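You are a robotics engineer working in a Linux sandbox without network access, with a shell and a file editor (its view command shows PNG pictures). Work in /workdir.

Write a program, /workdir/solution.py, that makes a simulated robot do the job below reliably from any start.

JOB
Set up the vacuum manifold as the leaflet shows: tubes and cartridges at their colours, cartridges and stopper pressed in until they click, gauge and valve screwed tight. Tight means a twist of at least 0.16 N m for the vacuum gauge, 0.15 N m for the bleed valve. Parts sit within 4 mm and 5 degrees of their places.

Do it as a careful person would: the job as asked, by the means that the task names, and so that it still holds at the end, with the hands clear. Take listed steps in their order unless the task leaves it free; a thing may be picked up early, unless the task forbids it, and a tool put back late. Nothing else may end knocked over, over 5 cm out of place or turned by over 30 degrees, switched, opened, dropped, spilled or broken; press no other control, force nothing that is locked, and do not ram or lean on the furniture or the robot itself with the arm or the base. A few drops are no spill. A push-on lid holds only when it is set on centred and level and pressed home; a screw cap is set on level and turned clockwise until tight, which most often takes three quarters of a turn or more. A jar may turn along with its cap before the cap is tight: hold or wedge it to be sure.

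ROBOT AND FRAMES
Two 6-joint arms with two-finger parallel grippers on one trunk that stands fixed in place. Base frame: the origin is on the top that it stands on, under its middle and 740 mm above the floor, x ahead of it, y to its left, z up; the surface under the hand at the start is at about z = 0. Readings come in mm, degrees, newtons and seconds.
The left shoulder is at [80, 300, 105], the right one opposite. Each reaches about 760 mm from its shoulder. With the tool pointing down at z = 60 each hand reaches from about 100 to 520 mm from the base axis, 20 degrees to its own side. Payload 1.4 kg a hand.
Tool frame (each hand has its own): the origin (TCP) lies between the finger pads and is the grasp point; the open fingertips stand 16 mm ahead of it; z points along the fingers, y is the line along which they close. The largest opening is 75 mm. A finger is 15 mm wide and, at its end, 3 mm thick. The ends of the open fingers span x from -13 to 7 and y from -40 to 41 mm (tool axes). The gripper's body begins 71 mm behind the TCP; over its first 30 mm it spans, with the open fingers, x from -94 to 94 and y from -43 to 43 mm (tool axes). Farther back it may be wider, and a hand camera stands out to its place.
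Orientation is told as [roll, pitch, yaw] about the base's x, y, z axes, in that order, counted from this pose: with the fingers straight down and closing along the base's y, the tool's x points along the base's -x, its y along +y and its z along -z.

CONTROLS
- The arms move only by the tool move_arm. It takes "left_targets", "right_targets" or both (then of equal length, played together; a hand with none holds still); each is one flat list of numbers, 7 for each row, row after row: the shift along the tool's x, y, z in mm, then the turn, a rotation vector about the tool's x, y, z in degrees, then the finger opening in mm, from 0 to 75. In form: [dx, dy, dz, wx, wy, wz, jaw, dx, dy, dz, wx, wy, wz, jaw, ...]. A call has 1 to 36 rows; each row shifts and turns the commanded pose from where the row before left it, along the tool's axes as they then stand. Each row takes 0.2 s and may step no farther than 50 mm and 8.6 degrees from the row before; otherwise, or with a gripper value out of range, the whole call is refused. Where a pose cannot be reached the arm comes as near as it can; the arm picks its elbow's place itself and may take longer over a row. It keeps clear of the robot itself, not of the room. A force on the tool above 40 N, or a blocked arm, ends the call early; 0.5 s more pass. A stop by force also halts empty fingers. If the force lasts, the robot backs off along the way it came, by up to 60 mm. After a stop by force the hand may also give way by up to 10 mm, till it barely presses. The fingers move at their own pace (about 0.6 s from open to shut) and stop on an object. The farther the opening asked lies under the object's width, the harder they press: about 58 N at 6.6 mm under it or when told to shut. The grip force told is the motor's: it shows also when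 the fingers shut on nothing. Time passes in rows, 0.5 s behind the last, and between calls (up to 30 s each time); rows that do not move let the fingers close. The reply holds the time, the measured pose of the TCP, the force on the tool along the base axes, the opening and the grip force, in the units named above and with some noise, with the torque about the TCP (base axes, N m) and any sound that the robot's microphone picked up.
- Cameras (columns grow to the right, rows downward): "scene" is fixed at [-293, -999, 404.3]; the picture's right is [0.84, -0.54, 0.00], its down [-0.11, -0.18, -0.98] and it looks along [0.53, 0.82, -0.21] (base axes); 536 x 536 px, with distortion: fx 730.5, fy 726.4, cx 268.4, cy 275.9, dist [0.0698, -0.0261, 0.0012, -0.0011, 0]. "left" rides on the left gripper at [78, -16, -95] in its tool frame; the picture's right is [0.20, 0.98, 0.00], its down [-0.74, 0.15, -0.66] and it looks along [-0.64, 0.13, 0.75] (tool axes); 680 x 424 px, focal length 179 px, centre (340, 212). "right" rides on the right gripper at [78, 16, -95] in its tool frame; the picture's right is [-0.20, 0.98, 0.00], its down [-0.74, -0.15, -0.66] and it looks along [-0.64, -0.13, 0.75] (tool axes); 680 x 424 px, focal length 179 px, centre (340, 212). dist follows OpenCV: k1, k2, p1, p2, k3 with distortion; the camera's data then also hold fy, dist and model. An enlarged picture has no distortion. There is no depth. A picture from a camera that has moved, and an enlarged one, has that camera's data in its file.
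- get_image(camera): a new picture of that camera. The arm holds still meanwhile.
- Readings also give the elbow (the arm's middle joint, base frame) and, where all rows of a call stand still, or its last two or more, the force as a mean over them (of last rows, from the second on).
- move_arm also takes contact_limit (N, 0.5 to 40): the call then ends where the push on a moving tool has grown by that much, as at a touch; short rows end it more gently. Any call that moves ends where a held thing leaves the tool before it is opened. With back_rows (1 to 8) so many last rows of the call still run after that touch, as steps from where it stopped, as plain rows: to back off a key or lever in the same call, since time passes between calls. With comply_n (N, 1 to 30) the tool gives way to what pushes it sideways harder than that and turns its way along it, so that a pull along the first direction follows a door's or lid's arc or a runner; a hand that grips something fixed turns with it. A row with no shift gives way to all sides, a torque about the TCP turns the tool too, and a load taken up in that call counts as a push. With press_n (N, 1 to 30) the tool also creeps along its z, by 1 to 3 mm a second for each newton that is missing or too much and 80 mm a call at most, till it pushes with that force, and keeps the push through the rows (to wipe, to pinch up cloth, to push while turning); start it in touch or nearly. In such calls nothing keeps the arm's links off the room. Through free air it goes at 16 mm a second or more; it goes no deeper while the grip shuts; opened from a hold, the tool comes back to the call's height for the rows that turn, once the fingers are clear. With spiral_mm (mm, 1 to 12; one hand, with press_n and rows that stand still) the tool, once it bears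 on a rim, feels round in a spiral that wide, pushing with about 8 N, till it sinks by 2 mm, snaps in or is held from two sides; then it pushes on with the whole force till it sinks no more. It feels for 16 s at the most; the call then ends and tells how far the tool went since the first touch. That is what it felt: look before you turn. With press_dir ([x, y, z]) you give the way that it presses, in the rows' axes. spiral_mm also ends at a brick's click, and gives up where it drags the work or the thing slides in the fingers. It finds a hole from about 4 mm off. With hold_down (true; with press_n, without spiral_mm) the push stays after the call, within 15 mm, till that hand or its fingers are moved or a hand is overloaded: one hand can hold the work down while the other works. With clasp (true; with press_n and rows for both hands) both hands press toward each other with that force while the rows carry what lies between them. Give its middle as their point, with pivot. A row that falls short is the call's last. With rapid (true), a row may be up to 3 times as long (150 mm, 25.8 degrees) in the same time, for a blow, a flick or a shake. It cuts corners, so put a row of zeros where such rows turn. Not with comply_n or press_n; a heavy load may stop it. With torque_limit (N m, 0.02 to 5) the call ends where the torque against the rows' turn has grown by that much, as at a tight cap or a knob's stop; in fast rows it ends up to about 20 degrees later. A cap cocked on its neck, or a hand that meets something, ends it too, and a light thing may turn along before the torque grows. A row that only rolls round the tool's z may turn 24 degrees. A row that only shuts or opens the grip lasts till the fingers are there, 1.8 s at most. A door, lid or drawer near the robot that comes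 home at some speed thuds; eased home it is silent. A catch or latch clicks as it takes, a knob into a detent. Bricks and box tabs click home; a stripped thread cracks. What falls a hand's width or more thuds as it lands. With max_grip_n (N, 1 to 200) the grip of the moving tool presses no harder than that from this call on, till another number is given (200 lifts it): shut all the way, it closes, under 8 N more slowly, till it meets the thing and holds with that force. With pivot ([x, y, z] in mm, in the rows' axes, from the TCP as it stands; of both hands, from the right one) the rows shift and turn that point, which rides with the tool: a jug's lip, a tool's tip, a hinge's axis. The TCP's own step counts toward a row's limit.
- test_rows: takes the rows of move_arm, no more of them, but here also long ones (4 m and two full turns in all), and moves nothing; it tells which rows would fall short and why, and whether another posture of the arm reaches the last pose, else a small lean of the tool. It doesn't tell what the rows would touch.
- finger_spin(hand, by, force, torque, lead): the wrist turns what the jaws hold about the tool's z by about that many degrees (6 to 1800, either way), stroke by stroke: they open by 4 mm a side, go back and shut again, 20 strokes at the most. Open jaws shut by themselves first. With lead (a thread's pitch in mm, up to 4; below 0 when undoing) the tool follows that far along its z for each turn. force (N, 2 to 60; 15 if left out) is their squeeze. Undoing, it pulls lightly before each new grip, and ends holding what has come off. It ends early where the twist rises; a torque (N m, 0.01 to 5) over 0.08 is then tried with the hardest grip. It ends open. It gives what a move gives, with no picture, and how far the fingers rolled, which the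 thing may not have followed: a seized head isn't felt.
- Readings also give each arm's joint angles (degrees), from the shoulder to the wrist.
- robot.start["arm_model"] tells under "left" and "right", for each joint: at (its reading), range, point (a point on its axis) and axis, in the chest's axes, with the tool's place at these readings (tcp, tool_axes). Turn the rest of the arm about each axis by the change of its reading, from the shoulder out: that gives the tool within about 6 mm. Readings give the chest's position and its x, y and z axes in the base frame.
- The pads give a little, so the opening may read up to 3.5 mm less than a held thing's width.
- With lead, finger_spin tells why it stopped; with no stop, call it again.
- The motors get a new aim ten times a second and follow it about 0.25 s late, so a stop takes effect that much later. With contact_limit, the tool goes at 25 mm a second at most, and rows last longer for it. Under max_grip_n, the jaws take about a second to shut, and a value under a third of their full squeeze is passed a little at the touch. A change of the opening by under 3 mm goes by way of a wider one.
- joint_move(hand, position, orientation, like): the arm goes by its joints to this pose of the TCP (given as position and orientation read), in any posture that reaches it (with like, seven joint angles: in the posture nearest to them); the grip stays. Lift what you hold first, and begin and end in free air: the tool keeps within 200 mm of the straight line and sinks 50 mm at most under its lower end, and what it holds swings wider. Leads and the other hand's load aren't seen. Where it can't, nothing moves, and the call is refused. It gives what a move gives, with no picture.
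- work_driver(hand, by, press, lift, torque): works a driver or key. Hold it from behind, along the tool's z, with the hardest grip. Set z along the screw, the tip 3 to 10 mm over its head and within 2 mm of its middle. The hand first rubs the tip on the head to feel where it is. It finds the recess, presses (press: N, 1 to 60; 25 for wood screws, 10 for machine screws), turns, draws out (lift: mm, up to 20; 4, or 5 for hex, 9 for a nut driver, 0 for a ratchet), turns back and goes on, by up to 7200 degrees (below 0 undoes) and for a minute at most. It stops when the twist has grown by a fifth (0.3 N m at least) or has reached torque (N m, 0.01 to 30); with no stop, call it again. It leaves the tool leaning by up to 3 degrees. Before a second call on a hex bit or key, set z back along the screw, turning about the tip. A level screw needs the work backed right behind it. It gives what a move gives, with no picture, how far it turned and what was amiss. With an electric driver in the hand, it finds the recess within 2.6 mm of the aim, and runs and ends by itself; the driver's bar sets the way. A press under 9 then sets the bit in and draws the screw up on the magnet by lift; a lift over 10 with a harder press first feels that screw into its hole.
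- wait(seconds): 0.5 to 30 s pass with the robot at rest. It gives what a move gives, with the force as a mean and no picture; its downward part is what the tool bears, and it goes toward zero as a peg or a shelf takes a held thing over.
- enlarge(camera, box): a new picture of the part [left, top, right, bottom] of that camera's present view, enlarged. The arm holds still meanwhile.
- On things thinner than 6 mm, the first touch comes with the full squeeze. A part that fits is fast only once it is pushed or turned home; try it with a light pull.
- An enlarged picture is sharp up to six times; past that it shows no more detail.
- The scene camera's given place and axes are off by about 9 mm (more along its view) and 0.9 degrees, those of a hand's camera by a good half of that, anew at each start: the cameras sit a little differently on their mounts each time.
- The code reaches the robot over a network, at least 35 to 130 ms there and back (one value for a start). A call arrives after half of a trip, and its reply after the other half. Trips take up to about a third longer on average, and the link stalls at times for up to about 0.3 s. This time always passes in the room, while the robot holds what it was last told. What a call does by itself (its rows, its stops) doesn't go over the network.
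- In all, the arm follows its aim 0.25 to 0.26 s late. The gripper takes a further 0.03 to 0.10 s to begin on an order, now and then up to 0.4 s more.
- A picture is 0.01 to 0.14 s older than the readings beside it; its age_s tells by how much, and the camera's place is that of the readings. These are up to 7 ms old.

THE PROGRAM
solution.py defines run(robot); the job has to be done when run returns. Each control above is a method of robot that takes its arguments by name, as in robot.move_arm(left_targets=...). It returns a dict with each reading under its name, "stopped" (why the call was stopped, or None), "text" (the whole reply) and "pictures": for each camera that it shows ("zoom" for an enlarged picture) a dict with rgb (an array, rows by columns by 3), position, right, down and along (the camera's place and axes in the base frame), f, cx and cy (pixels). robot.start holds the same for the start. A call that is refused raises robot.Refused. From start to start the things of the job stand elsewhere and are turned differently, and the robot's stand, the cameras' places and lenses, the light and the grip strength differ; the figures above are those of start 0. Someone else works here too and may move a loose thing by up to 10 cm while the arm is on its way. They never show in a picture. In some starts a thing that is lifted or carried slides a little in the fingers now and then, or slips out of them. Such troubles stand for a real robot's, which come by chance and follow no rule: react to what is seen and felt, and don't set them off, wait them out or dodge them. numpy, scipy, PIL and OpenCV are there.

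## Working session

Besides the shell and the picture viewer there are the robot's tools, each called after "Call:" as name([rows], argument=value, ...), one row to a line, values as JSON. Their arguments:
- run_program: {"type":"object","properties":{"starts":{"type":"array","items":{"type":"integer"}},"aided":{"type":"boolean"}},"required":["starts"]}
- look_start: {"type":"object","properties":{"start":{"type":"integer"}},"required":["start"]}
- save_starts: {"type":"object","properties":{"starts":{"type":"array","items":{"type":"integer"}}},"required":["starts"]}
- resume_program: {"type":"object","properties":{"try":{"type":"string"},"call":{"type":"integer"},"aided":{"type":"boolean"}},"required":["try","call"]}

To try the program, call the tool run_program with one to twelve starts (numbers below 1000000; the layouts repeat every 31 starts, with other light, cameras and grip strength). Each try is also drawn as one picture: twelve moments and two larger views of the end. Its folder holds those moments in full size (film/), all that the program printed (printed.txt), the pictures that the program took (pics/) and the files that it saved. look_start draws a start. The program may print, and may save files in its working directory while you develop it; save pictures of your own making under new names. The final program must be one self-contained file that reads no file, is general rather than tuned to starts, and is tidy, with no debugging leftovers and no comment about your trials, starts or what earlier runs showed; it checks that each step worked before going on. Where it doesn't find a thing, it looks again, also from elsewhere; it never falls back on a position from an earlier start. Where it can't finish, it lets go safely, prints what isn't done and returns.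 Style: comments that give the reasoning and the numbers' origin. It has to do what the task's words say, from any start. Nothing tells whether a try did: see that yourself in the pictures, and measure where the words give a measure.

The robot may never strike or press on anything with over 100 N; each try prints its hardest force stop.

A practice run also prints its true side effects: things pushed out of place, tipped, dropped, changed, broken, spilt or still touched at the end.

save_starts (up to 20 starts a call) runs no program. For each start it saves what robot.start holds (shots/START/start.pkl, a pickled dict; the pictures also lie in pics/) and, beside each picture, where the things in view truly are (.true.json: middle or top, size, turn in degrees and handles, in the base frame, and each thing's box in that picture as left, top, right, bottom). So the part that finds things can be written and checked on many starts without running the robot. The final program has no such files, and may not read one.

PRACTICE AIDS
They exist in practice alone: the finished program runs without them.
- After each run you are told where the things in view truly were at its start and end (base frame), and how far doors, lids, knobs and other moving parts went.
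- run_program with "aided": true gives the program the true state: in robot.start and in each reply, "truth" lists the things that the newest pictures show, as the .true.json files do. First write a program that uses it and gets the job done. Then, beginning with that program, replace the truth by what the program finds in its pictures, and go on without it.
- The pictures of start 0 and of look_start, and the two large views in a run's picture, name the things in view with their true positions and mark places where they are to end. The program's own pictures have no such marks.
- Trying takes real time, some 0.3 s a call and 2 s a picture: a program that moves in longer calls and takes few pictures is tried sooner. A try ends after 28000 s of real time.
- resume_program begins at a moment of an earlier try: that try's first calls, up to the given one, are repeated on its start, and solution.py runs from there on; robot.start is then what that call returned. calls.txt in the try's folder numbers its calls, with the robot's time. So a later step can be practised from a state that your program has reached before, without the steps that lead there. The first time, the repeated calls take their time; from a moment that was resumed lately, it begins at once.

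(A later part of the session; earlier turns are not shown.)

```bash
cd /workdir && cat src/f_arm.py src/g_find.py
```

```text
# ---------------------------------------------------------------------------------------------
# An arm: its readings, its pictures and its moves

PARK = vec(-10, -30, 95, 70, 90, 0)  # drawn in and high, over the robot's own foot
JOINT_REACH = vec(6, 6, 6, 4.5, 3.5, 2.5)  # about how many mm the hand moves for a degree of each joint
STIFFNESS = vec(80, 80, 80, 10, 10, 10)  # of the joints, N m per radian
ROOMY = 20.0  # clearance on the way: the arm trails its command and cuts corners by about 10 mm
OVERHEAD = 112.0  # a loose thing may be where it was not seen; the tallest, a tube in its stand, has 104 mm


class Trouble(Exception):
    """A step did not go as it should."""


class Lost(Trouble):
    """The thing that is being worked with is not where it should be."""


class Arm:
    def __init__(self, robot, name, room, calibration):
        self.robot, self.name, self.room, self.calibration = robot, name, room, calibration
        self.side, self.other = (1 if name == "left" else -1), None
        self.take(robot.start)
        self.command, self.bias, self.jaw = self.read, EYE, min(75.0, self.width)
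        self.adrift = False  # after a stop, the commanded pose is known only roughly
        self.aside = PARK  # where it waits while the other arm works
        self.held = self.grip = self.point = None  # the thing in the hand; its pose and where it is held (tool frame)
        self.mount = self.eye = nominal_camera(self.side)  # the camera's pose in the tool frame: as told, as measured
        self.random = np.random.default_rng(0)
        # The gripper's grey body fills the bottom of each picture and tells the camera's colour cast.
        grey = robot.start["pictures"][name]["rgb"][340:415, 305:375].reshape(-1, 3).mean(0) + 1
        self.gains = grey.mean() / grey

    def take(self, reply):
        angles = Rotation.from_euler("xyz", reply[self.name + "_orientation"], degrees=True)
        self.read = frame(angles.as_matrix(), reply[self.name + "_position"]) @ TOOL_DOWN
        self.q = np.delete(reply[self.name + "_joint angles"], 2)
        self.width, self.heard = reply[self.name + "_width"], reply["text"]
        self.force, self.torque = (np.array(reply[self.name + k]) for k in ("_contact_force", "_ft_torque"))

    @property
    def tip(self):
        """From the tool frame that the readings go by to that of the real fingers."""
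        return self.mount @ exp6(self.calibration.terms[self.side][MOUNT]) @ inv(self.eye)

    @property
    def tool(self):
        """Where the fingers truly are."""
        return correction(self.side, self.calibration.terms[self.side], self.q) @ self.read @ self.tip

    @property
    def posture(self):
        """The joint angles that truly go with that pose."""
        q = inverse(self.side, self.tool)
        return self.q if np.isnan(q).any() else q

    def as_read(self, poses):
        """What the readings will be when the fingers are at these poses."""
        read = wanted = poses @ inv(self.tip)
        for _ in range(2):
            q = inverse(self.side, read)
            q = np.where(np.isnan(q), vec(0, 70, 16, 40, 90, 0), q)
            read = inv(correction(self.side, self.calibration.terms[self.side], q)) @ wanted
        return read

    # Pictures

    def develop(self, picture):
        shot = Shot(picture, self.gains)
        shot.side, shot.q = self.side, self.q
        shot.read[:3, 3] = put(self.read, self.mount[:3, 3])  # the place that comes with it is a little off
        shot.screens = [hull(put(inv(self.eye), piece)) for piece in hand_pieces(self.width)]
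        shot.cam = self.calibration.camera(self.side, shot.q, shot.read)
        self.log(shot, picture)  #dbg
        return shot

    def robot_mask(self, shot):
        """Where the robot itself shows in a picture."""
        bulk = TRUNK + arm_bulk(self.side, self.q, 0)[:2] + arm_bulk(-self.side, self.other.q, 0)[:6]
        pieces = [put(self.tool, piece) for piece in hand_pieces(self.width + 4)]
        pieces.append(put(self.tool, corners((-96, -50, -110), (14, 50, -50))))
        return silhouette(shot, pieces + [put(place, corners(-half, half)) for place, half, _ in bulk],
                          int(shot.f / 25))

    def picture(self, box=None):
        if box is None:
            return self.develop(self.robot.get_image(camera=self.name)["pictures"][self.name])
        return self.develop(self.robot.enlarge(camera=self.name, box=[int(v) for v in box])["pictures"]["zoom"])

    def pixels(self, points):
        """Where points fall in the plain picture, and which are in front of the camera."""
        local = put(inv(self.tool @ self.eye), points)
        return (340, 212) + 179.3 * local[:, :2] / np.maximum(local[:, 2:], 1), local[:, 2] > 20

    def zoom(self, points, slack=8.0):
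        """The largest picture, up to 4 px a mm, that holds the points with some mm of slack around them."""
        points = np.asarray(points, float)
        least = max(1 / 6, 179.3 / 4 / max(60, np.median(put(inv(self.tool @ self.eye), points)[:, 2])))
        uv, ahead = self.pixels((points[:, None] + slack * np.vstack([np.eye(3), -np.eye(3)])).reshape(-1, 3))
        uv = np.clip(uv[ahead] if ahead.any() else uv, 0, (680, 424))
        full = vec(680, 424)
        size = np.floor(full * np.clip((np.ptp(uv, axis=0) / full).max(), least, 1))
        corner = np.clip(np.rint((uv.min(0) + uv.max(0) - size) / 2), 0, full - size)
        return self.picture([*corner, *(corner + size)])

    def find_fingers(self):
        """Measures where the camera sits relative to the open fingers. Returns whether it worked."""
        shot, model = self.picture((204, 127, 476, 297)), finger_model(self.side)
        shot.cam, shot.screens = EYE, []
        tries = sorted((shifted(model, shot, slide(0, 0, z), 55) for z in range(-18, 19, 3)), key=lambda t: -t[0])
        fit = max((refine(model, [shot], pose, EYE, sigmas(6, 6, 7, 0.2, 0.2, 0.3)) for _, pose in tries[:3]),
                  key=lambda f: f.good)
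        say(self.name, "fingers", round(fit.good, 2), fit.pose[:3, 3].round(1))  #dbg
        if fit.good > 0.75:
            self.eye = nominal_camera(self.side) @ inv(fit.pose)
        return fit.good > 0.75

    # Clearance and paths

    def clearance(self, poses, opening, load=None, ignore=(), q=None, alone=False):
        """Least clearance of the arm at each tool pose, with load: points that it carries.

        Alone, it reckons with the other arm standing aside.
        """
        q = np.nan_to_num(inverse(self.side, poses)) if q is None else q
        frames = links(self.side, q)
        points, radii = hand_balls(self.side, opening)
        if load is not None:
            points, radii = np.vstack([points, load]), np.r_[radii, np.zeros(len(load))]
        hand = put(poses, points)
        own = bulk_distance((hand @ frames[1][:, :3, :3] + inv(frames[1])[:, None, :3, 3]).reshape(-1, 3),
                            np.tile(radii, len(q)), [(slide(0, 0, 140), vec(34, 34, 140), 34.0)])
        arm = np.stack([put(frames[k], centre) for k, centre, _ in ARM_BALLS], 1)
        radii = np.r_[radii, [r for _, _, r in ARM_BALLS]]
        other = self.other.aside if alone else self.other.posture
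        extra = TRUNK + FEET + arm_bulk(-self.side, other, self.other.width)
        gaps = self.room.distance(np.concatenate([hand, arm], 1).reshape(-1, 3), np.tile(radii, len(q)),
                                  (self.held, *ignore), extra).reshape(len(q), -1)
        gaps[:, -len(ARM_BALLS)] += 2 * ROOMY  # the upper arm starts at its own column
        return np.minimum(gaps.min(1), own.reshape(len(q), -1).min(1) + 5)

    def lowest(self, poses, opening, load=None):
        """Height of the lowest point of the hand and its load."""
        points, radii = hand_balls(self.side, opening)
        low = (put(poses, points)[..., 2] - radii).min(-1)
        return low if load is None else np.minimum(low, put(poses, load)[..., 2].min(-1))

    @property
    def load(self):
        return None if self.held is None else put(self.grip, shell(self.held.model))

    def route(self, goal):
        """Joint angles of a clear way to the goal, by a search among raised and random postures."""
        start, load = self.posture, self.load

        def length(a, b):
            return norm((a - b) * JOINT_REACH, axis=-1)

        def room_at(q):
            poses = forward(self.side, q)
            gaps = self.clearance(poses, self.width, load, q=q)
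            if self.held is not None and self.held.kind in ("rack", "lid"):  # carried about level
                gaps[(poses @ self.grip)[:, 2, 2] < 0.85] = -1
            return np.c_[gaps, self.lowest(poses, self.width, load)]

        ends = room_at(np.array([start, goal]))
        ends -= np.c_[(1.5, 1.5), 1.5 + 0.12 * ends[:, 1]]

        def free(q, roomy):
            """Near the ends of the way there may be as little room as at the ends themselves."""
            near = [end + np.outer(length(q, at), (0.12, 0.25)) for end, at in zip(ends, (start, goal))]
            return (room_at(q) >= np.minimum(np.minimum(*near), (roomy, OVERHEAD * roomy / ROOMY))).all(1)

        def clear(a, b, roomy):
            return free(np.linspace(a, b, 3 + int(length(a, b) / 14)), roomy).all()

        if clear(start, goal, ROOMY):
            return np.array([start, goal])
        for roomy, count in ((ROOMY, 60), (ROOMY, 200), (0.6 * ROOMY, 300)):
            nodes = self.postures(start, goal, count)
            nodes = np.vstack([start, goal, nodes[free(nodes, roomy)]])
            cost = length(nodes[:, None], nodes) + 40
            heap, reached, checks = [(0.0, 0.0, 0, 0)], {}, 0
            while heap and 1 not in reached and checks < 5 * count:
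                _, spent, node, parent = heapq.heappop(heap)
                checks += node not in reached
                if node not in reached and (node == 0 or clear(nodes[parent], nodes[node], roomy)):
                    reached[node] = parent
                    for k in {1, *np.argsort(cost[node])[:25]} - set(reached):
                        heapq.heappush(heap, (spent + cost[node, k] + 1.6 * cost[k, 1] * (k != 1),
                                              spent + cost[node, k], k, node))
            if 1 in reached:
                path = [1]
                while path[-1]:
                    path.append(reached[path[-1]])
                return nodes[path[::-1]]
        raise Trouble(f"the {self.name} arm has no clear way")

    def postures(self, start, goal, count):
        """Postures on the way between two, with the hand raised, drawn in and tilted by random amounts."""
        r = self.random.uniform(size=(6, 3 * count))
        share = np.clip(r[0] * 2 - 0.5, 0, 1)[:, None]
        poses = forward(self.side, start + share * (goal - start))
        out = unit((poses[:, :3, 3] - arm_base(self.side)) * (1, 1, 0))
        poses[:, :3, 3] += r[1, :, None] * (260 * r[2, :, None] * Z - 170 * (r[3, :, None] - 0.25) * out)
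        tilt = np.cross(out, Z) * np.radians(55 * r[1] * (r[4] - 0.3))[:, None]
        poses[:, :3, :3] = Rotation.from_rotvec(tilt).as_matrix() @ poses[:, :3, :3]
        q = inverse(self.side, poses)
        q[r[5] < 0.15] = (PARK + self.random.normal(size=q.shape) * (35, 15, 15, 15, 25, 40))[r[5] < 0.15]
        return q[margin(q) > 4][:count]

    # Moves

    def send(self, commands, **options):
        """Plays commanded poses as rows. Returns the reply of the last call."""
        commands = np.asarray(commands)
        steps = log6(inv(np.concatenate([[self.command], commands[:-1]])) @ commands)
        rows = np.c_[steps[:, :3], np.degrees(steps[:, 3:]), np.full(len(steps), self.jaw)]
        for first in range(0, len(rows), 36):
            reply = self.robot.move_arm(**{self.name + "_targets": rows[first:first + 36].ravel().tolist()}, **options)
            self.take(reply)
            self.other.take(reply)
            self.command = commands[:first + 36][-1]
            self.note(reply, options)  #dbg
            if reply["stopped"]:
                self.command, self.bias, self.adrift = self.read, EYE, True
                break
        if self.held is not None:
            self.held.pose = self.tool @ self.grip
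            if "left the tool" in (reply["stopped"] or "") or self.width < 3:
                raise Lost(f"the {self.held.name} slipped out of the fingers")
        return reply

    def follow(self, poses, speed, still=0, **options):
        """Runs along closely spaced true poses at up to speed mm a row, easing in and out."""
        commands = np.concatenate([[self.command], self.as_read(poses) @ self.bias])
        gap, twist = distance(commands[:-1], commands[1:])
        course = np.r_[0, np.cumsum(np.maximum(gap / speed, twist / min(7.0, speed / 3)) + 1e-9)]
        marks = [0.0]
        while marks[-1] < course[-1]:
            ease = 0.35 + 0.6 * min(marks[-1], course[-1] - marks[-1]) if speed > 10 else 1
            marks.append(marks[-1] + min(1, ease))
        at = np.interp(vec(*marks[1:]) * course[-1] / marks[-1], course, np.arange(len(course)))
        i = np.minimum(at.astype(int), len(commands) - 2)
        rows = commands[i] @ exp6(log6(inv(commands[i]) @ commands[i + 1]) * (at - i)[:, None])
        return self.send(list(rows) + [rows[-1]] * still, **options)

    def line(self, goal, speed=12.0, **options):
        """Straight to a true pose."""
        start = self.tool
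        return self.follow(between(start, goal, 1 + int(distance(start, goal)[0] / 25)), speed, **options)

    def travel(self, goal):
        """To a true pose or to joint angles, around everything."""
        q = goal if goal.ndim == 1 else inverse(self.side, goal)
        if margin(q) < 0:
            raise Trouble(f"the {self.name} arm cannot reach there")
        for _ in range(3):
            path = self.route(q)
            self.bias = EYE
            dense = np.vstack([np.linspace(a, b, 2 + int(abs(a - b).max() / 2))[1:] for a, b in zip(path, path[1:])])
            reply = self.follow(forward(self.side, dense), 40.0, still=2)
            if self.adrift and not reply["stopped"]:  # in free air the reading shows the command again
                say("   command off", log6(inv(self.command) @ self.read)[:3])  #dbg
                self.command, self.adrift = self.read, False
            if not reply["stopped"] and distance(self.tool, forward(self.side, q))[0] < 20:
                return
        raise Trouble(f"the {self.name} arm was stopped on its way: {reply['stopped']}")

    def step(self, pose):
        """A short move to a true pose. Returns by how much the held thing's tip, or the tool, misses its place."""
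        aim = self.as_read(pose) @ self.bias
        gap, twist = distance(self.command, aim)
        reply = self.send(between(self.command, aim, 1 + int(max(gap / 6, twist / 3))))
        if reply["stopped"]:
            raise Trouble(f"the {self.name} arm was stopped: {reply['stopped']}")
< truncated lines 277-576 >
...r planes in t.model.solids]
        for k in order[:40]:
            local = put(inv(cameras[k]), points)
            seen = (abs(local[:, :2]) < local[:, 2:] * (1.8, 1.12)).all(1) & ~hidden(local, np.zeros(3), screens, -3.0)
            score[k] += 5 * (seen & ~hidden(points, cameras[k, :3, 3], solids, 2.0)).mean()
        for k in sorted(order[:40], key=lambda k: -score[k])[:3]:
            try:
                return arm.travel(q[k])
            except Trouble:
                continue
        raise Trouble("no place to look from")

    def survey(self):
        """Looks over the whole table with both hands. Returns the enlarged pictures."""
        self.overview, tiles = [], []
        for turn_number in range(max(map(len, LOOKOUTS.values()))):
            for arm in self.arms:
                for q in LOOKOUTS[arm.side][turn_number:turn_number + 1]:
                    q = vec(*q)
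                    if arm.held is not None or arm.clearance(forward(arm.side, q[None]), 0)[0] < ROOMY:
                        continue
                    arm.jaw = 0.0
                    try:
                        arm.travel(q)
                    except Trouble:
                        continue
                    wide = arm.picture()
                    wide.robot = arm.robot_mask(wide)
                    bare = wide.mask("table") & ~wide.robot
                    shots = [arm.picture(box) for box in TILES if bare[box[1]:box[3], box[0]:box[2]].mean() > 0.06]
                    for shot in shots:
                        shot.robot = arm.robot_mask(shot)
                    self.spot_landmarks(arm, [wide] + shots)
                    self.overview.append(wide)
                    tiles += shots
                    for shot in shots:
                        shot.cache.clear()
            if turn_number >= 1 and self.calibration.sightings:
                self.recalibrate(self.overview + tiles)
                self.room.chart(self.overview)
        return tiles

    # Small things

    def missing(self):
        return [key for key, (_, count) in PARTS.items() if len(self.room.of_kind(*key)) < count]

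    def holes(self, kind):
        """Where parts of a kind can stand before they are used: (fixture, pose, depth)."""
        stand, block = self.room.one("stand"), self.room.one("block")
        if kind in ("tube", "cartridge"):
            return [(stand, stand.pose @ slide(x, 24 if kind == "tube" else -24, STAND_FLOOR), STAND_TOP - STAND_FLOOR)
                    for x in STAND_HOLES] if stand else []
        if block is None:
            return []
        if kind in ("gauge", "valve"):
            return [(block, block.pose @ slide(x, y, BLOCK_TOP - 10), 10.0) for x, y in block.model.holes]
        return [(block, block.pose @ slide(x, y, BLOCK_TOP - 19), 19.0) for (x, y, _), _ in block.model.marks]

    def support(self, point):
        """Height of what lies under a point."""
        for kind, top in (("block", BLOCK_TOP), ("stand", STAND_TOP), ("lid", LID_TOP), ("rack", RACK_TOP)):
            for thing in self.room.of_kind(kind):
                if (abs(put(inv(thing.pose), point))[:2] < thing.model.bulk[0][1][:2]).all():
                    return thing.pose[2, 3] + top
        return 0.0

    def seeds(self, shots):
        """Patches like those of the missing parts that no known thing explains: [paint, place, views]."""
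        patches = [PARTS[key][0].patch for key in self.missing()]
        known = [put(t.pose, p) for t in self.room.things if t.kind not in ("block", "stand", "tank")
                 for p in t.model.pieces]
        fixtures = [put(t.pose, t.model.pieces[0]) for t in self.room.things if t.kind in ("block", "stand")]
        seeds = []
        for shot in shots:
            explained, grey = shot.robot | silhouette(shot, known, 3), silhouette(shot, fixtures, 2)
            ground = cv2.blur((shot.mask("table") | grey).astype("f"), (int(shot.f / 6),) * 2)
            for paint in {patch[0] for patch in patches}:
                for uv, area in zip(*shot.blobs(paint, 8, grey if paint in ("black", "white") else None)):
                    place = shot.on_plane(uv, 10 + self.support(shot.on_plane(uv, 32)))
                    local = put(inv(shot.cam), place)
                    size = area * (local[2] / shot.f) ** 2 * local[2] / norm(local)
                    if (any(p == paint and 0.3 < size / usual < 2 for p, _, usual in patches)
                            and not shot.sample(explained, uv) and shot.sample(ground, uv) > 0.35
                            and norm(local) < 2.2 * shot.cam[2, 3] and self.room.open_at(place)):
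                        same = [s for s in seeds if s[0] == paint and norm(s[1] - place) < 17]
                        if same:
                            same[0][1] += (place - same[0][1]) / (same[0][2] + 1)
                            same[0][2] += 1
                        else:
                            seeds.append([paint, place, 1])
            shot.cache.clear()
        return sorted(seeds, key=lambda s: -s[2])

    def identify(self, shot, key, place=None):
        """Seeks a part in a picture: standing in a hole, or lying near the place. Returns it or None."""
        model, found = PARTS[key][0], []
        for fixture, pose, depth in self.holes(key[0]):
            if shot.sees(put(pose, [(0, 0, model.length * 0.7)]), 10)[0] and (
                    paint_score(model, shot, pose) > 0.3 if model.paints else True):
                found.append((fit_part(model, shot, [pose], 4, seated=True), fixture, depth))
        if place is not None:
            paint, z, _ = model.patch
            uv, area = shot.blobs(paint, 0.15 * (shot.f / 30) ** 2 / 9)
            gaps = norm(shot.on_plane(uv, place[2]) - place, axis=1)
            for k in [k for k in np.argsort(-area) if gaps[k] < 30][:2]:
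                guesses = []
                for rest in model.rests:
                    spot = put(rest, (0, 0, z))
                    at = shot.on_plane(uv[k], spot[2] + self.support(shot.on_plane(uv[k], place[2])))
                    yaws = np.arange(0, 360, 12 if abs(rest[2, 2]) < 0.9 else 360)
                    guesses += list(slide(at) @ turn(Z, yaws) @ slide(-spot) @ rest)
                guesses = np.array(guesses)
                if model.paints:
                    guesses = guesses[np.argsort(-paint_score(model, shot, guesses))[:14]]
                found.append((fit_part(model, shot, guesses, 9, loose=2), None, 0.0))
        for fit, fixture, depth in sorted(found, key=lambda f: -f[0].good - 0.5 * f[0].paint)[:1]:
            self.show(f"{key}", model, shot, fit)  #dbg
            middle = put(fit.pose, (0, 0, model.length / 2))
            if convincing(fit) and all(norm(put(t.pose, (0, 0, model.length / 2)) - middle) > 10
                                       for t in self.room.of_kind(key[0])):
                thing = Thing(key[0], model, fit.pose, key[1])
                thing.seat, thing.depth = fixture, depth
                return thing
        return None

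    def inspect(self, place, keys, spread, lying, views=1):
        """Looks closely at a place for the missing parts among keys."""
        free = [a for a in self.arms if a.held is None] or self.arms
        arm, before = min(free, key=lambda a: norm(place - arm_base(a.side))), []
        points = place + corners((-spread, -spread, 0), (spread, spread, 15))
        for _ in range(views):
            if not set(keys) & set(self.missing()):
                return
            # The bands of standing parts show from the front, not from above.
            ray, along = place - (arm.tool @ arm.eye)[:3, 3], -Z if lying else unit(X - Z)
            if before or self.in_view(arm, points) < 1 or norm(ray) > 340 or angle_between(ray, along) > 30:
                try:
                    self.look_at(arm, points, 220, before, along)
                except Trouble:
                    return
            shot = self.screen(arm.zoom(points, 5))
            before.append(shot.cam[:3, 3])
            for key in keys:
                thing = self.identify(shot, key, place if lying else None) if key in self.missing() else None
                if thing is not None:
                    self.room.things.append(thing)
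                    if lying:
                        return

    def find_parts(self, shots, views):
        """Looks into the fixtures' holes, then at each patch that could be a missing part."""
        for kinds, height in ((("tube",), 80), (("cartridge",), 55), (("gauge", "valve"), 30)):
            holes = [pose[:3, 3] + height * Z for _, pose, _ in self.holes(kinds[0])]
            if holes:
                self.inspect(np.mean(holes, 0), [key for key in PARTS if key[0] in kinds], 100, False,
                             views + (kinds[0] == "tube"))
        self.room.chart(self.overview)
        for paint, place, count in self.seeds(shots):
            keys = [key for key in self.missing() if PARTS[key][0].patch[0] == paint]
            taken = bulk_distance(place[None], np.zeros(1), [b for t in self.room.things if t.kind not in LANDMARKS
                                                             for b in t.bulk()])[0] < 4
            if keys and not taken and min(norm(place - arm_base(a.side)) for a in self.arms) < 740:
                say("seed", paint, place.round(), count)  #dbg
                self.inspect(place, keys[::-1], 60, True, views)

    def find_all(self):
        """Surveys the table until everything is found, each time from more sides."""
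        for views in (1, 2, 3):
            tiles = self.survey()
            if self.room.one("tank") is None and self.calibration.sightings:
                self.find_tank()
            self.find_parts(tiles, views)
            self.recalibrate(self.overview)
            self.room.chart(self.overview)
            if not self.missing() and all(self.room.one(kind) for kind in LANDMARKS):
                return
            print("missing", self.missing(), [k for k in LANDMARKS if not self.room.one(k)])  #dbg
            if views == 1 and DEV.get("once"): return  #dbg

    # Things that are being worked with

    def check_large(self, arm, thing, slack=6.0):
        """Measures a large thing anew from where the hand is. Returns whether it shows there."""
        seen = self.sight(arm, thing, slack)
        if seen:
            shot, fit = seen
            if thing.landmark is None or distance(fit.pose, thing.pose)[0] > 4:
                height = thing.pose[2, 3] if thing.landmark is None else self.calibration.heights[thing.landmark]
                self.relocate(thing, levelled(fit.pose, height))
                self.register(thing, height)
            self.calibration.add(shot, thing.landmark, fit)
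            say("   residual", self.recalibrate()[-1].round(1))  #dbg
            self.recalibrate()
        return bool(seen)

    def check(self, arm, thing, slack=6.0):
        """Measures a resting thing anew from where the hand is. Returns whether it is still there."""
        if thing.kind in LANDMARKS:
            return self.check_large(arm, thing, slack)
        seated = thing.seat is not None and self.check_large(arm, thing.seat, slack)
        shot = self.screen(arm.zoom(bounds(thing.model, thing.pose), slack + 6), thing)
        guesses = [thing.pose]
        if thing.seat is None and abs(thing.pose[2, 2]) < 0.8:
            axes = rest_axes(thing.model, thing.pose)
            guesses += [axes @ turn(Z, a) @ inv(axes) @ thing.pose for a in (-7, 7)]
        fit = fit_part(thing.model, shot, guesses, slack, 2.0, seated)
        self.show(thing.name, thing.model, shot, fit)  #dbg
        if convincing(fit):
            say("   moved by", fit.pose[:3, 3] - thing.pose[:3, 3], "tilt", angle_between(fit.pose[:3, 2], thing.pose[:3, 2]).round(1))  #dbg
            thing.pose = fit.pose
        return convincing(fit)

    def check_grip(self, arm, shot=None):
        """Measures how the held thing sits in the fingers. Returns whether it shows there.

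        Fits that agree are averaged; one that tells of a slip has to be clearly the better one.
        """
        thing, tool, point = arm.held, arm.tool, arm.point
        shot = shot or self.screen(arm.zoom(bounds(thing.model, tool @ arm.grip), 8), thing)
        # The pads fix it along y; it can slide along them and swing between them.
        axes, before, fits = tool @ slide(point), tool @ arm.grips[0], []
        spread = sigmas(1.2, 0.5, 1.2, 1, 3, 4 if thing.kind in LANDMARKS else 1.5)

        def change(fit):
            box = bounds(thing.model, EYE)
            return norm(put(fit.pose, box) - put(tool @ arm.grip, box), axis=1).max() * bool(arm.grips[1:])

        for swings, slips, count in (((0, -2.5, 2.5, -5, 5), (0,), 5),
                                     ((0, -5, 5, -10, 10, -16, 16, -24, 24, -33, 33), (0, 3, -3, -7, -12), 4)):
            guesses = [axes @ turn(Y, a) @ inv(axes) @ before @ slide(0, 0, d) for a in swings for d in slips]
            tries = sorted((shifted(thing.model, shot, g, 8) + (g,) for g in guesses), key=lambda t: -t[0])
            fits += [refine(thing.model, [shot], start, guess, spread, axes, (6, 4, 3, 2, 2))
                     for _, start, guess in [(0, tool @ arm.grip, before)] + tries[:count]]
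            best = max(fits, key=lambda f: f.good - min(0.02 * change(f), 0.12) - 0.002 * sum(distance(f.pose, before)))
            if best.good > 0.7:
                break
        self.show("held " + thing.name, thing.model, shot, best)  #dbg
        if best.count < 25 or best.good < 0.5:
            return False
        delta = log6(slide(-point) @ inv(tool) @ best.pose @ inv(arm.grip) @ slide(point))  #dbg
        say("   grip changed", delta[:3], np.degrees(delta[3:]), "tip", best.pose[:3, 3] - put(tool, arm.grip[:3, 3]), "SLIP" * int(change(best) > 3))  #dbg
        seen = inv(tool) @ best.pose
        arm.grips = [seen, seen] if change(best) > 3 else arm.grips + [seen]
        arm.grip = seen @ exp6(log6(inv(seen) @ np.array(arm.grips[1:])).mean(0))
        thing.pose = tool @ arm.grip
        return True

    def take_aim(self, arm, seat, pose):
        """Measures the held part and its hole in one close picture. Returns the pose as it shows there."""
        thing = arm.held
        points = np.vstack([bounds(thing.model, thing.pose), put(pose, corners((-25, -25, 0), (25, 25, 0)))])
        shot = self.screen(arm.zoom(points, 6), thing, seat)
        self.check_grip(arm, shot)
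        shot.screens += [hull(put(inv(shot.cam) @ thing.pose, piece)) for piece in thing.model.pieces]
        fit = refine(seat.model, [shot], seat.pose, seat.pose, sigmas(0.8, 0.8, 0.6, 0.2, 0.2, 0.3),
                     reaches=(6, 4, 3, 2, 2))
        self.show("aim " + seat.name, seat.model, shot, fit)  #dbg
        say("   aim changed", (fit.pose @ inv(seat.pose) @ pose)[:3, 3] - pose[:3, 3])  #dbg
        return fit.pose @ inv(seat.pose) @ pose if fit.good > 0.6 else pose
```

```bash
cd /workdir && cat src/h_plan.py src/j_job.py
```

```text
# ---------------------------------------------------------------------------------------------
# Choosing grips, and places to set a thing down where no single grip serves both ends

STANDOFF = 40.0  # the fingers come and go along their own axis from so far
LIFT = 14.0  # a thing is lifted so far clear of where it rested
ANY_SPIN = np.arange(0, 360, 10)


class Grip:
    """A way to hold a thing: its pose in the tool frame.

    The fingers close on the point at; slant is the angle between them and the thing's downward
    axis, positive with its tip on the camera's side. The point lies ahead of the TCP by ahead or,
    for a thing that lies on the table, so that the fingertips pass its axis by bite.
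    """

    def __init__(self, at, width, slant, cost, spin=0, ahead=None, bite=None, gap=4.5):
        if bite is not None:
            sine, cosine = abs(math.sin(math.radians(slant))), abs(math.cos(math.radians(slant)))
            ahead = (16 * sine + 6 * cosine - bite) / sine
        self.point = vec(1, 0, ahead)
        self.pose = slide(self.point) @ turn(Y, slant + 180) @ turn(Z, spin) @ slide(-vec(*at))
        self.width, self.opening, self.slant, self.cost = width, min(75.0, width + 2 * gap), slant, cost


def grips_for(kind):
    """Steep grips cost least, since with them the camera looks down on the work."""
    def standing(z, width, slants, ahead=6, cost=0.0, spin=0):
        return [Grip((0, 0, z), width, a, cost + abs(a) / 40, spin, ahead) for a in slants]

    def lying(z, width, height):
        return [Grip((0, 0, z), width, a, 1.0, bite=min(height - 1.8, 10))
                for a in (62, 68, 75, 83, 92, 103, 115, 127, 138, -42, -50, -60, -70, -80, -92, -105, -117)]

    steep = np.arange(-30, 53, 7.5)
    if kind == "rack":
        return [Grip((0, 14, 90), 17.3, a, abs(a) / 40, spin, ahead=4, gap=8)
                for a in (-15, 0, 10, 20, 30, 40, 50) for spin in range(0, 360, 15)]
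    if kind == "lid":  # across its fin or, less firmly, by the fin's ends
        return [Grip((0, 15, 31), 50.6 if spin % 180 else 13, a, abs(a) / 40 + (spin % 180 > 0), spin, ahead=6, gap=9)
                for a in steep for spin in (0, 90, 180, 270)]
    if kind == "tube":
        return standing(90, 15.8, steep, 8) + lying(84, 15.8, 8)
    if kind == "cartridge":  # by its flange, or by the barrel with the fingers clear of the flange
        return standing(75, 20.8, steep, 8) + lying(38, 15.5, 8.5)
    if kind == "stopcock":  # by the ends of its cross barrel
        return standing(33, 22, steep, 8) + lying(30, 22, 6.5)
    if kind == "stopper":
        return standing(32, 14.8, steep, 8) + lying(30, 14.8, 7.4)
    if kind == "valve":
        return standing(34, 25.8, steep) + lying(33.5, 25.8, 12.9)
    return standing(42, 42, steep) + lying(42, 42, 21) + standing(42, 42, range(128, 233, 13), 9, -3)


GRIPS = {kind: grips_for(kind) for kind in ("rack", "lid", "tube", "cartridge", "stopcock", "stopper", "valve", "gauge")}
SQUEEZE = {"tube": 20, "cartridge": 30}  # N; all else takes the full squeeze


class Place:
    """Where a thing rests or could rest: in a seat, so deep. It may as well be spun about its axis by any of spins."""

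    def __init__(self, pose, seat=None, depth=0.0, spins=(0,), cost=0.0, steepest=999):
        self.pose, self.seat, self.depth, self.cost, self.steepest = pose, seat, depth, cost, steepest
        self.final = False
        self.spins = np.array(spins)

    def poses(self):
        return self.pose @ turn(Z, self.spins)


def resting(thing, pose, seat=None, depth=0.0, cost=0.0):
    """The place with the spins that make no difference to a grip. A stopcock rolls into line between the pads."""
    spins = {"rack": (0,), "lid": (0,), "stopcock": (0, 180)}.get(thing.kind, ANY_SPIN)
    if thing.kind not in LANDMARKS and abs(pose[2, 2]) < 0.8:  # counted from straight above
        pose = pose @ turn(Z, heading(pose[2, :2]))
        spins = np.add.outer((0, 180), (0, -8, 8, -16, 16, -25, 25)).ravel()
    return Place(pose, seat, depth, spins, cost)


def stages(tools, depth):
    """The poses that the hand goes through at a place: at it, drawn back, lifted."""
    return np.stack([tools, tools @ slide(0, 0, -STANDOFF), slide(0, 0, depth + LIFT) @ tools,
                     tools @ slide(0, 0, -STANDOFF / 2), slide(0, 0, (depth + LIFT) / 2) @ tools])


def rate(arm, thing, place, grips, careful=True):
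    """Cost of each grip at a place, with each spin; infinite where the arm cannot take it."""
    tools = place.poses() @ inv(np.array([g.pose for g in grips]))[:, None]
    costs = np.full(tools.shape[:2], np.inf)
    allowed = vec(*[abs(g.slant) <= place.steepest for g in grips])[:, None] * (tools[..., 2, 2] < 0.1) > 0
    if allowed.any():
        spare = margin(inverse(arm.side, stages(tools[allowed], place.depth)[:3 if careful else 1])).min(0)
        costs[allowed] = np.where(spare > 3, np.maximum(16 - spare, 0) / 8, np.inf) + 4 * tools[allowed][:, 2, 1] ** 2
    for opening in {g.opening for g in grips} if careful else ():
        some = np.isfinite(costs) & (vec(*[g.opening for g in grips]) == opening)[:, None]
        costs[some] += np.where(arm.lowest(tools[some], opening) > 0.3, 0, np.inf)
        some &= np.isfinite(costs)
        if some.any():
            gaps = arm.clearance(stages(tools[some], place.depth).reshape(-1, 4, 4), opening,
                                 ignore=(thing,), alone=True).reshape(5, -1).min(0)
            costs[some] += np.where(gaps > 1.2, np.maximum(8 - gaps, 0) ** 2 / 12, np.inf)
    # Held at a flat angle over a hole, a thing would have the camera below the hole's rim.
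    flat = [max(min(abs(g.slant), 95) - 62, 0) ** 2 / 80 * (place.seat is not None) for g in grips]
    return costs + place.cost + (vec(*[g.cost / 2 for g in grips]) + flat)[:, None]


def stopovers(thing, room, holes, random):
    """Free holes, and places on the bare table with room around them."""
    places = [resting(thing, pose, seat, depth) for seat, pose, depth in holes
              if all(t is thing or norm(t.pose[:3, 3] - pose[:3, 3]) > 12 for t in room.things)]
    rests = [EYE] if thing.kind in LANDMARKS else [slide(-thing.model.length / 2, 0, 0) @ thing.model.rests[0]]
    spots = np.c_[random.uniform((90, -450), (520, 850), (2500, 2)), np.zeros(2500)]
    spots[:800] = (thing.pose[:3, 3] + random.normal(size=(800, 3)) * 40) * (1, 1, 0)
    poses = slide(spots) @ turn(Z, random.uniform(0, 360, len(spots))) @ rests[0]
    points = shell(thing.model)
    points = points[put(rests[0], points)[:, 2] < 25][::2]
    world = (put(poses, points) * (1, 1, 0) + 9 * Z).reshape(-1, 3)
    gaps = room.distance(world, np.zeros(len(world)), (thing,), TRUNK + FEET, table=False).reshape(len(poses), -1).min(1)
    roomy = np.flatnonzero(gaps > (9 if thing.kind in LANDMARKS else 22))
    # A round part may roll once it is laid down, so a hole is better for it.
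    return places + [resting(thing, poses[k], cost=1.5 + max(0, 20 - gaps[k]) / 10 + 3 * (thing.kind == "tube"))
                     for k in random.permutation(roomy)[:200]]


def plan(arms, thing, goals, find_stopovers):
    """The cheapest chain of carries to one of the goals. Returns (cost, arm, grip, tool pose, next place)."""
    grips = GRIPS[thing.kind]
    places = [resting(thing, thing.pose, thing.seat, thing.depth)] + goals

    def rated(place, careful):
        return np.concatenate([rate(arm, thing, place, grips, careful) for arm in arms])

    tables = [rated(place, True) for place in places]
    costs, checked = np.array([t.min(1) for t in tables]), set(range(len(places)))
    ends = slice(1, len(places))
    if (costs[0] + costs[ends]).min() > 6.5 and np.isfinite(costs[0]).any():
        places += find_stopovers()
        costs = np.array([*costs, *(rated(place, False).min(1) for place in places[len(costs):])])
    while True:
        # Backward from the goals: what the rest costs with each grip in hand, then from each place.
        rest, nexts = np.full(len(places), np.inf), []
        rest[ends] = 0
        for _ in range(3):
            onward = (costs + rest[:, None]).min(0)
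            grip = (costs + onward).argmin(1)
            nexts.insert(0, (grip, (costs + rest[:, None]).argmin(0)[grip]))
            total = (costs + onward).min(1)
            rest = total + 3.0  # each further carry is a further chance to fail
            rest[ends] = 0
        if not np.isfinite(total[0]):
            raise Trouble(f"no grip takes the {thing.name} to its place")
        chain = [0]
        for _, place in nexts:
            if not 0 < chain[-1] < ends.stop:
                chain.append(place[chain[-1]])
        if set(chain) <= checked:
            break
        for k in set(chain) - checked:
            costs[k] = rated(places[k], True).min(1)
            checked.add(k)
    first = nexts[0][0][0]
    grip = grips[first % len(grips)]
    say("plan", thing.name, round(total[0], 1), "hops", len(chain) - 1, arms[first // len(grips)].name, "slant", grip.slant, "w", grip.width)  #dbg
    return (total[0], arms[first // len(grips)], grip,
            places[0].poses()[tables[0][first].argmin()] @ inv(grip.pose), places[chain[1]])
# ---------------------------------------------------------------------------------------------
# The job

class Job:
    def __init__(self, robot):
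        self.robot, self.room, self.calibration = robot, Room(), Calibration()
        self.arms = [Arm(robot, name, self.room, self.calibration) for name in ("left", "right")]
        self.arms[0].other, self.arms[1].other = self.arms[1], self.arms[0]
        self.finder = Finder(self.arms, self.room, self.calibration)

    def prepare(self):
        """Draws the arms in, measures the cameras on their mounts and finds everything."""
        for arm in self.arms:
            arm.jaw = 75.0
            arm.travel(PARK)
            for change in (0, 25, -25):
                if change:
                    arm.travel(PARK + (0, 0, 0, -12, change, change))
                if arm.find_fingers():
                    break
        self.finder.find_all()
        self.choose_asides()

    def choose_asides(self):
        """Each arm waits swung outward, as far as the walls leave it room."""
        for arm in self.arms:
            options = PARK + np.outer((-65, -50, -35, -20, 0), (1, 0, 0, 0, 0, 0))
            gaps = arm.clearance(forward(arm.side, options), 75)
            arm.aside = options[np.minimum(gaps, ROOMY + 10).argmax()]

    def make_way(self, arm):
        """Has the other arm stand aside."""
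        if abs(arm.other.posture - arm.other.aside).max() > 5:
            arm.other.travel(arm.other.aside)

    # Where things belong

    def goals(self, thing):
        one = self.room.one
        if thing.kind in ("rack", "lid"):  # the tank stands across the robot's view, its -y to the front
            z, depth = (TANK_FLOOR, TANK_TOP - TANK_FLOOR) if thing.kind == "rack" else (TANK_TOP - LID_LIP, LID_LIP)
            return [Place(one("tank").pose @ slide(0, 0, z), one("tank"), depth)]
        if thing.kind == "tube":
            # Where the fingers cannot go down into the tank, the tube slides the last bit through the rack.
            pose = one("rack").pose @ slide(PORTS[COLOURS.index(thing.colour)], PORT_Y, RACK_FLOOR)
            return [Place(pose @ slide(0, 0, up), one("rack"), TANK_TOP - TANK_FLOOR - RACK_FLOOR - 8 - up, ANY_SPIN, up / 6)
                    for up in (1.5, 8, 16, 26)]
        lid = one("lid")
        if thing.kind in ("gauge", "valve"):
            x, y = GAUGE_HOLE if thing.kind == "gauge" else VALVE_HOLE
            return [Place(lid.pose @ slide(x, y, LID_TOP - 4), lid, 4.0, ANY_SPIN, steepest=40)]
        if thing.kind == "cartridge":
            x = PORTS[COLOURS.index(thing.colour)]
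            return [Place(lid.pose @ slide(x, PORT_Y, LID_TOP + 30 - 8), lid, 8.0, ANY_SPIN)]
        ports = [lid.pose @ slide(x, PORT_Y, LID_TOP - 19) for x in (PORTS[5:] if thing.kind == "stopper" else PORTS[:5])]
        return [Place(pose, lid, 19.0, ANY_SPIN) for pose in ports
                if all(not t.done or norm(t.pose[:3, 3] - pose[:3, 3]) > 10 for t in self.room.of_kind(thing.kind))]

    def plan(self, thing):
        holes, goals = [] if thing.kind in LANDMARKS else self.finder.holes(thing.kind), self.goals(thing)
        for place in goals:
            place.final = True
        return plan(self.arms, thing, goals, lambda: stopovers(thing, self.room, holes, self.arms[0].random))

    # Taking and leaving

    def pick(self, arm, thing, grip, tool):
        """Takes hold of a thing."""
        self.make_way(arm)
        arm.jaw = grip.opening
        arm.travel(tool @ slide(0, 0, -STANDOFF))
        if not self.finder.check(arm, thing):
            raise Lost(f"the {thing.name} is not where it was")
        tools = resting(thing, thing.pose).poses() @ inv(grip.pose)
        tool = tools[distance(tools, tool)[1].argmin()]
        flipped = thing.kind == "stopcock" and (tool @ grip.pose)[:3, 1] @ thing.pose[:3, 1] < 0
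        pose = tool @ grip.pose @ turn(Z, 180 * flipped)
        tool = slide(0, 0, max(0, 1.2 - arm.lowest(tool, grip.opening))) @ tool
        arm.creep([tool @ slide(0, 0, -back) for back in (31, 22, 14, 6, 0)])
        arm.jaws(0, max_grip_n=SQUEEZE.get(thing.kind, 200))
        say("   closed", arm.width, "of", grip.width, "grip", DEV["last"][arm.name + "_grasp_force"])  #dbg
        if not grip.width - 4.5 < arm.width < grip.width + 2:
            self.leave(arm, grip.opening)
            raise Lost(f"the fingers missed the {thing.name}")
        arm.held, arm.grip, arm.point = thing, inv(tool) @ pose, grip.point
        arm.grips = [arm.grip]

    def leave(self, arm, opening):
        """Lets go and draws the fingers back."""
        arm.held = None
        arm.jaws(opening)
        arm.line(arm.tool @ slide(0, 0, -STANDOFF))

    def lift(self, arm):
        thing = arm.held
        depth, thing.seat, thing.depth, thing.landmark = thing.depth, None, 0.0, None
        arm.line(slide(0, 0, depth + LIFT) @ arm.tool, 10.0)
        self.finder.check_grip(arm)

    def bring(self, arm, grip, place):
        """Takes the held thing to above a place. Returns the pose that it is to have there."""
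        thing = arm.held
        actual = Grip((0, 0, 0), grip.width, grip.slant, 0)
        actual.pose, actual.opening = arm.grip, grip.opening
        costs = rate(arm, thing, place, [actual])[0]
        if not np.isfinite(costs.min()):
            costs = rate(arm, thing, place, [grip])[0]
        pose, seat = place.poses()[costs.argmin()], place.seat
        arm.travel(slide(0, 0, place.depth + LIFT) @ pose @ inv(arm.grip))
        self.finder.check_grip(arm)
        if seat is not None and seat.kind != "tank":
            relative = inv(seat.pose) @ pose
            say("   seat seen", self.finder.check_large(arm, seat, 4))  #dbg
            pose = seat.pose @ relative
        return pose

    def sink(self, arm, pose, top, bottom):
        """Lowers the held thing from one height above its pose to another. Returns whether nothing stopped it."""
        heights = [top - 4, top - 9] + list(np.arange(top - 16, bottom, -16))
        for height in [h for h in heights if h > bottom + 1] + [bottom]:
            miss = arm.step(slide(0, 0, height) @ pose @ inv(arm.grip))
            if miss[2] > 4.5:
                return False
        return True

    def lay(self, arm, pose):
        """Sets the held thing down on the table."""
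        arm.creep([slide(0, 0, height) @ pose @ inv(arm.grip) for height in (9, 5, 2.5, 0.3)])

    def insert(self, arm, place, pose):
        """Puts the held part's tip into a hole and lowers it by the place's depth."""
        thing = arm.held
        mouth = place.depth if thing.kind != "tube" or not place.final else place.seat.pose[2, 3] + RACK_TOP - pose[2, 3]

        def tool_at(height):
            return slide(0, 0, height) @ pose @ inv(arm.grip)

        if mouth < place.depth:
            arm.line(tool_at(mouth + 18), 10.0)
        arm.creep([tool_at(mouth + height) for height in (11, 7)])
        pose = self.finder.take_aim(arm, place.seat, pose)
        arm.creep([tool_at(mouth + height) for height in (4.5, 2.5, 1)])
        if not self.sink(arm, pose, mouth, 0):
            say("   BLOCKED")  #dbg
            arm.step(tool_at(mouth + 1))
            arm.press(10, spiral_mm=4)
            say("   spiral", thing.pose[:3, 3] - pose[:3, 3])  #dbg
        return pose

    def ease_in(self, arm, place, pose):
        """Brings the rack or the lid into the tank's mouth, which leaves it only a millimetre or two.

        Its near corner dips in first, well inside; then it is drawn against both walls and levelled.
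        """
        signs = np.sign(put(inv(pose), arm_base(arm.side))[:2])
        corner = np.r_[signs * (100, 41), 0]

        def tool_at(inward, depth, lean):
            tilt = turn(X, -signs[1] * 5 * lean, corner) @ turn(Y, signs[0] * 2 * lean, corner)
            return pose @ slide(*(-signs * inward), place.depth - depth) @ tilt @ inv(arm.grip)

        arm.creep([tool_at(5, depth, 1) for depth in (-10, -6, -2)])
        for args in ((5, 3.5, 1), (-5, 3.5, 1), (-5, 4, 0.5), (-4, 4.5, 0)):
            arm.step(tool_at(*args))
        if arm.held.kind == "lid":
            return arm.step(tool_at(0, place.depth + 2, 0))[2] < 4
        arm.step(tool_at(-2, 11, 0))
        return self.sink(arm, pose, place.depth - 11, 0)

    def carry(self, thing):
        """Takes a thing to its place or a step nearer. Returns whether it is at its place."""
        _, arm, grip, tool, place = self.plan(thing)
        self.pick(arm, thing, grip, tool)
        self.lift(arm)
        pose = self.bring(arm, grip, place)
        if place.seat is None:
            self.lay(arm, pose)
        elif place.seat.kind == "tank":
            if not self.ease_in(arm, place, pose):
                raise Trouble("not in")
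        else:
            pose = self.insert(arm, place, pose)
        if DEV.get("stop") == thing.name and place.final:  #dbg
            DEV.update(arm=arm, grip=grip, pose=pose, place=place)  #dbg
            return  #dbg
        self.leave(arm, grip.opening)
        thing.seat, thing.depth, thing.done = place.seat, place.depth, place.final
        if thing.kind in LANDMARKS:
            thing.pose = levelled(thing.pose, pose[2, 3])
        elif thing.kind == "tube" and place.final:
            thing.pose = self.goals(thing)[0].pose @ slide(0, 0, -1.5)
        elif place.seat is not None:
            thing.pose = pose
        say("   seen", self.finder.check(arm, thing), thing.pose[:3, 3] - pose[:3, 3])  #dbg
        return place.final
```

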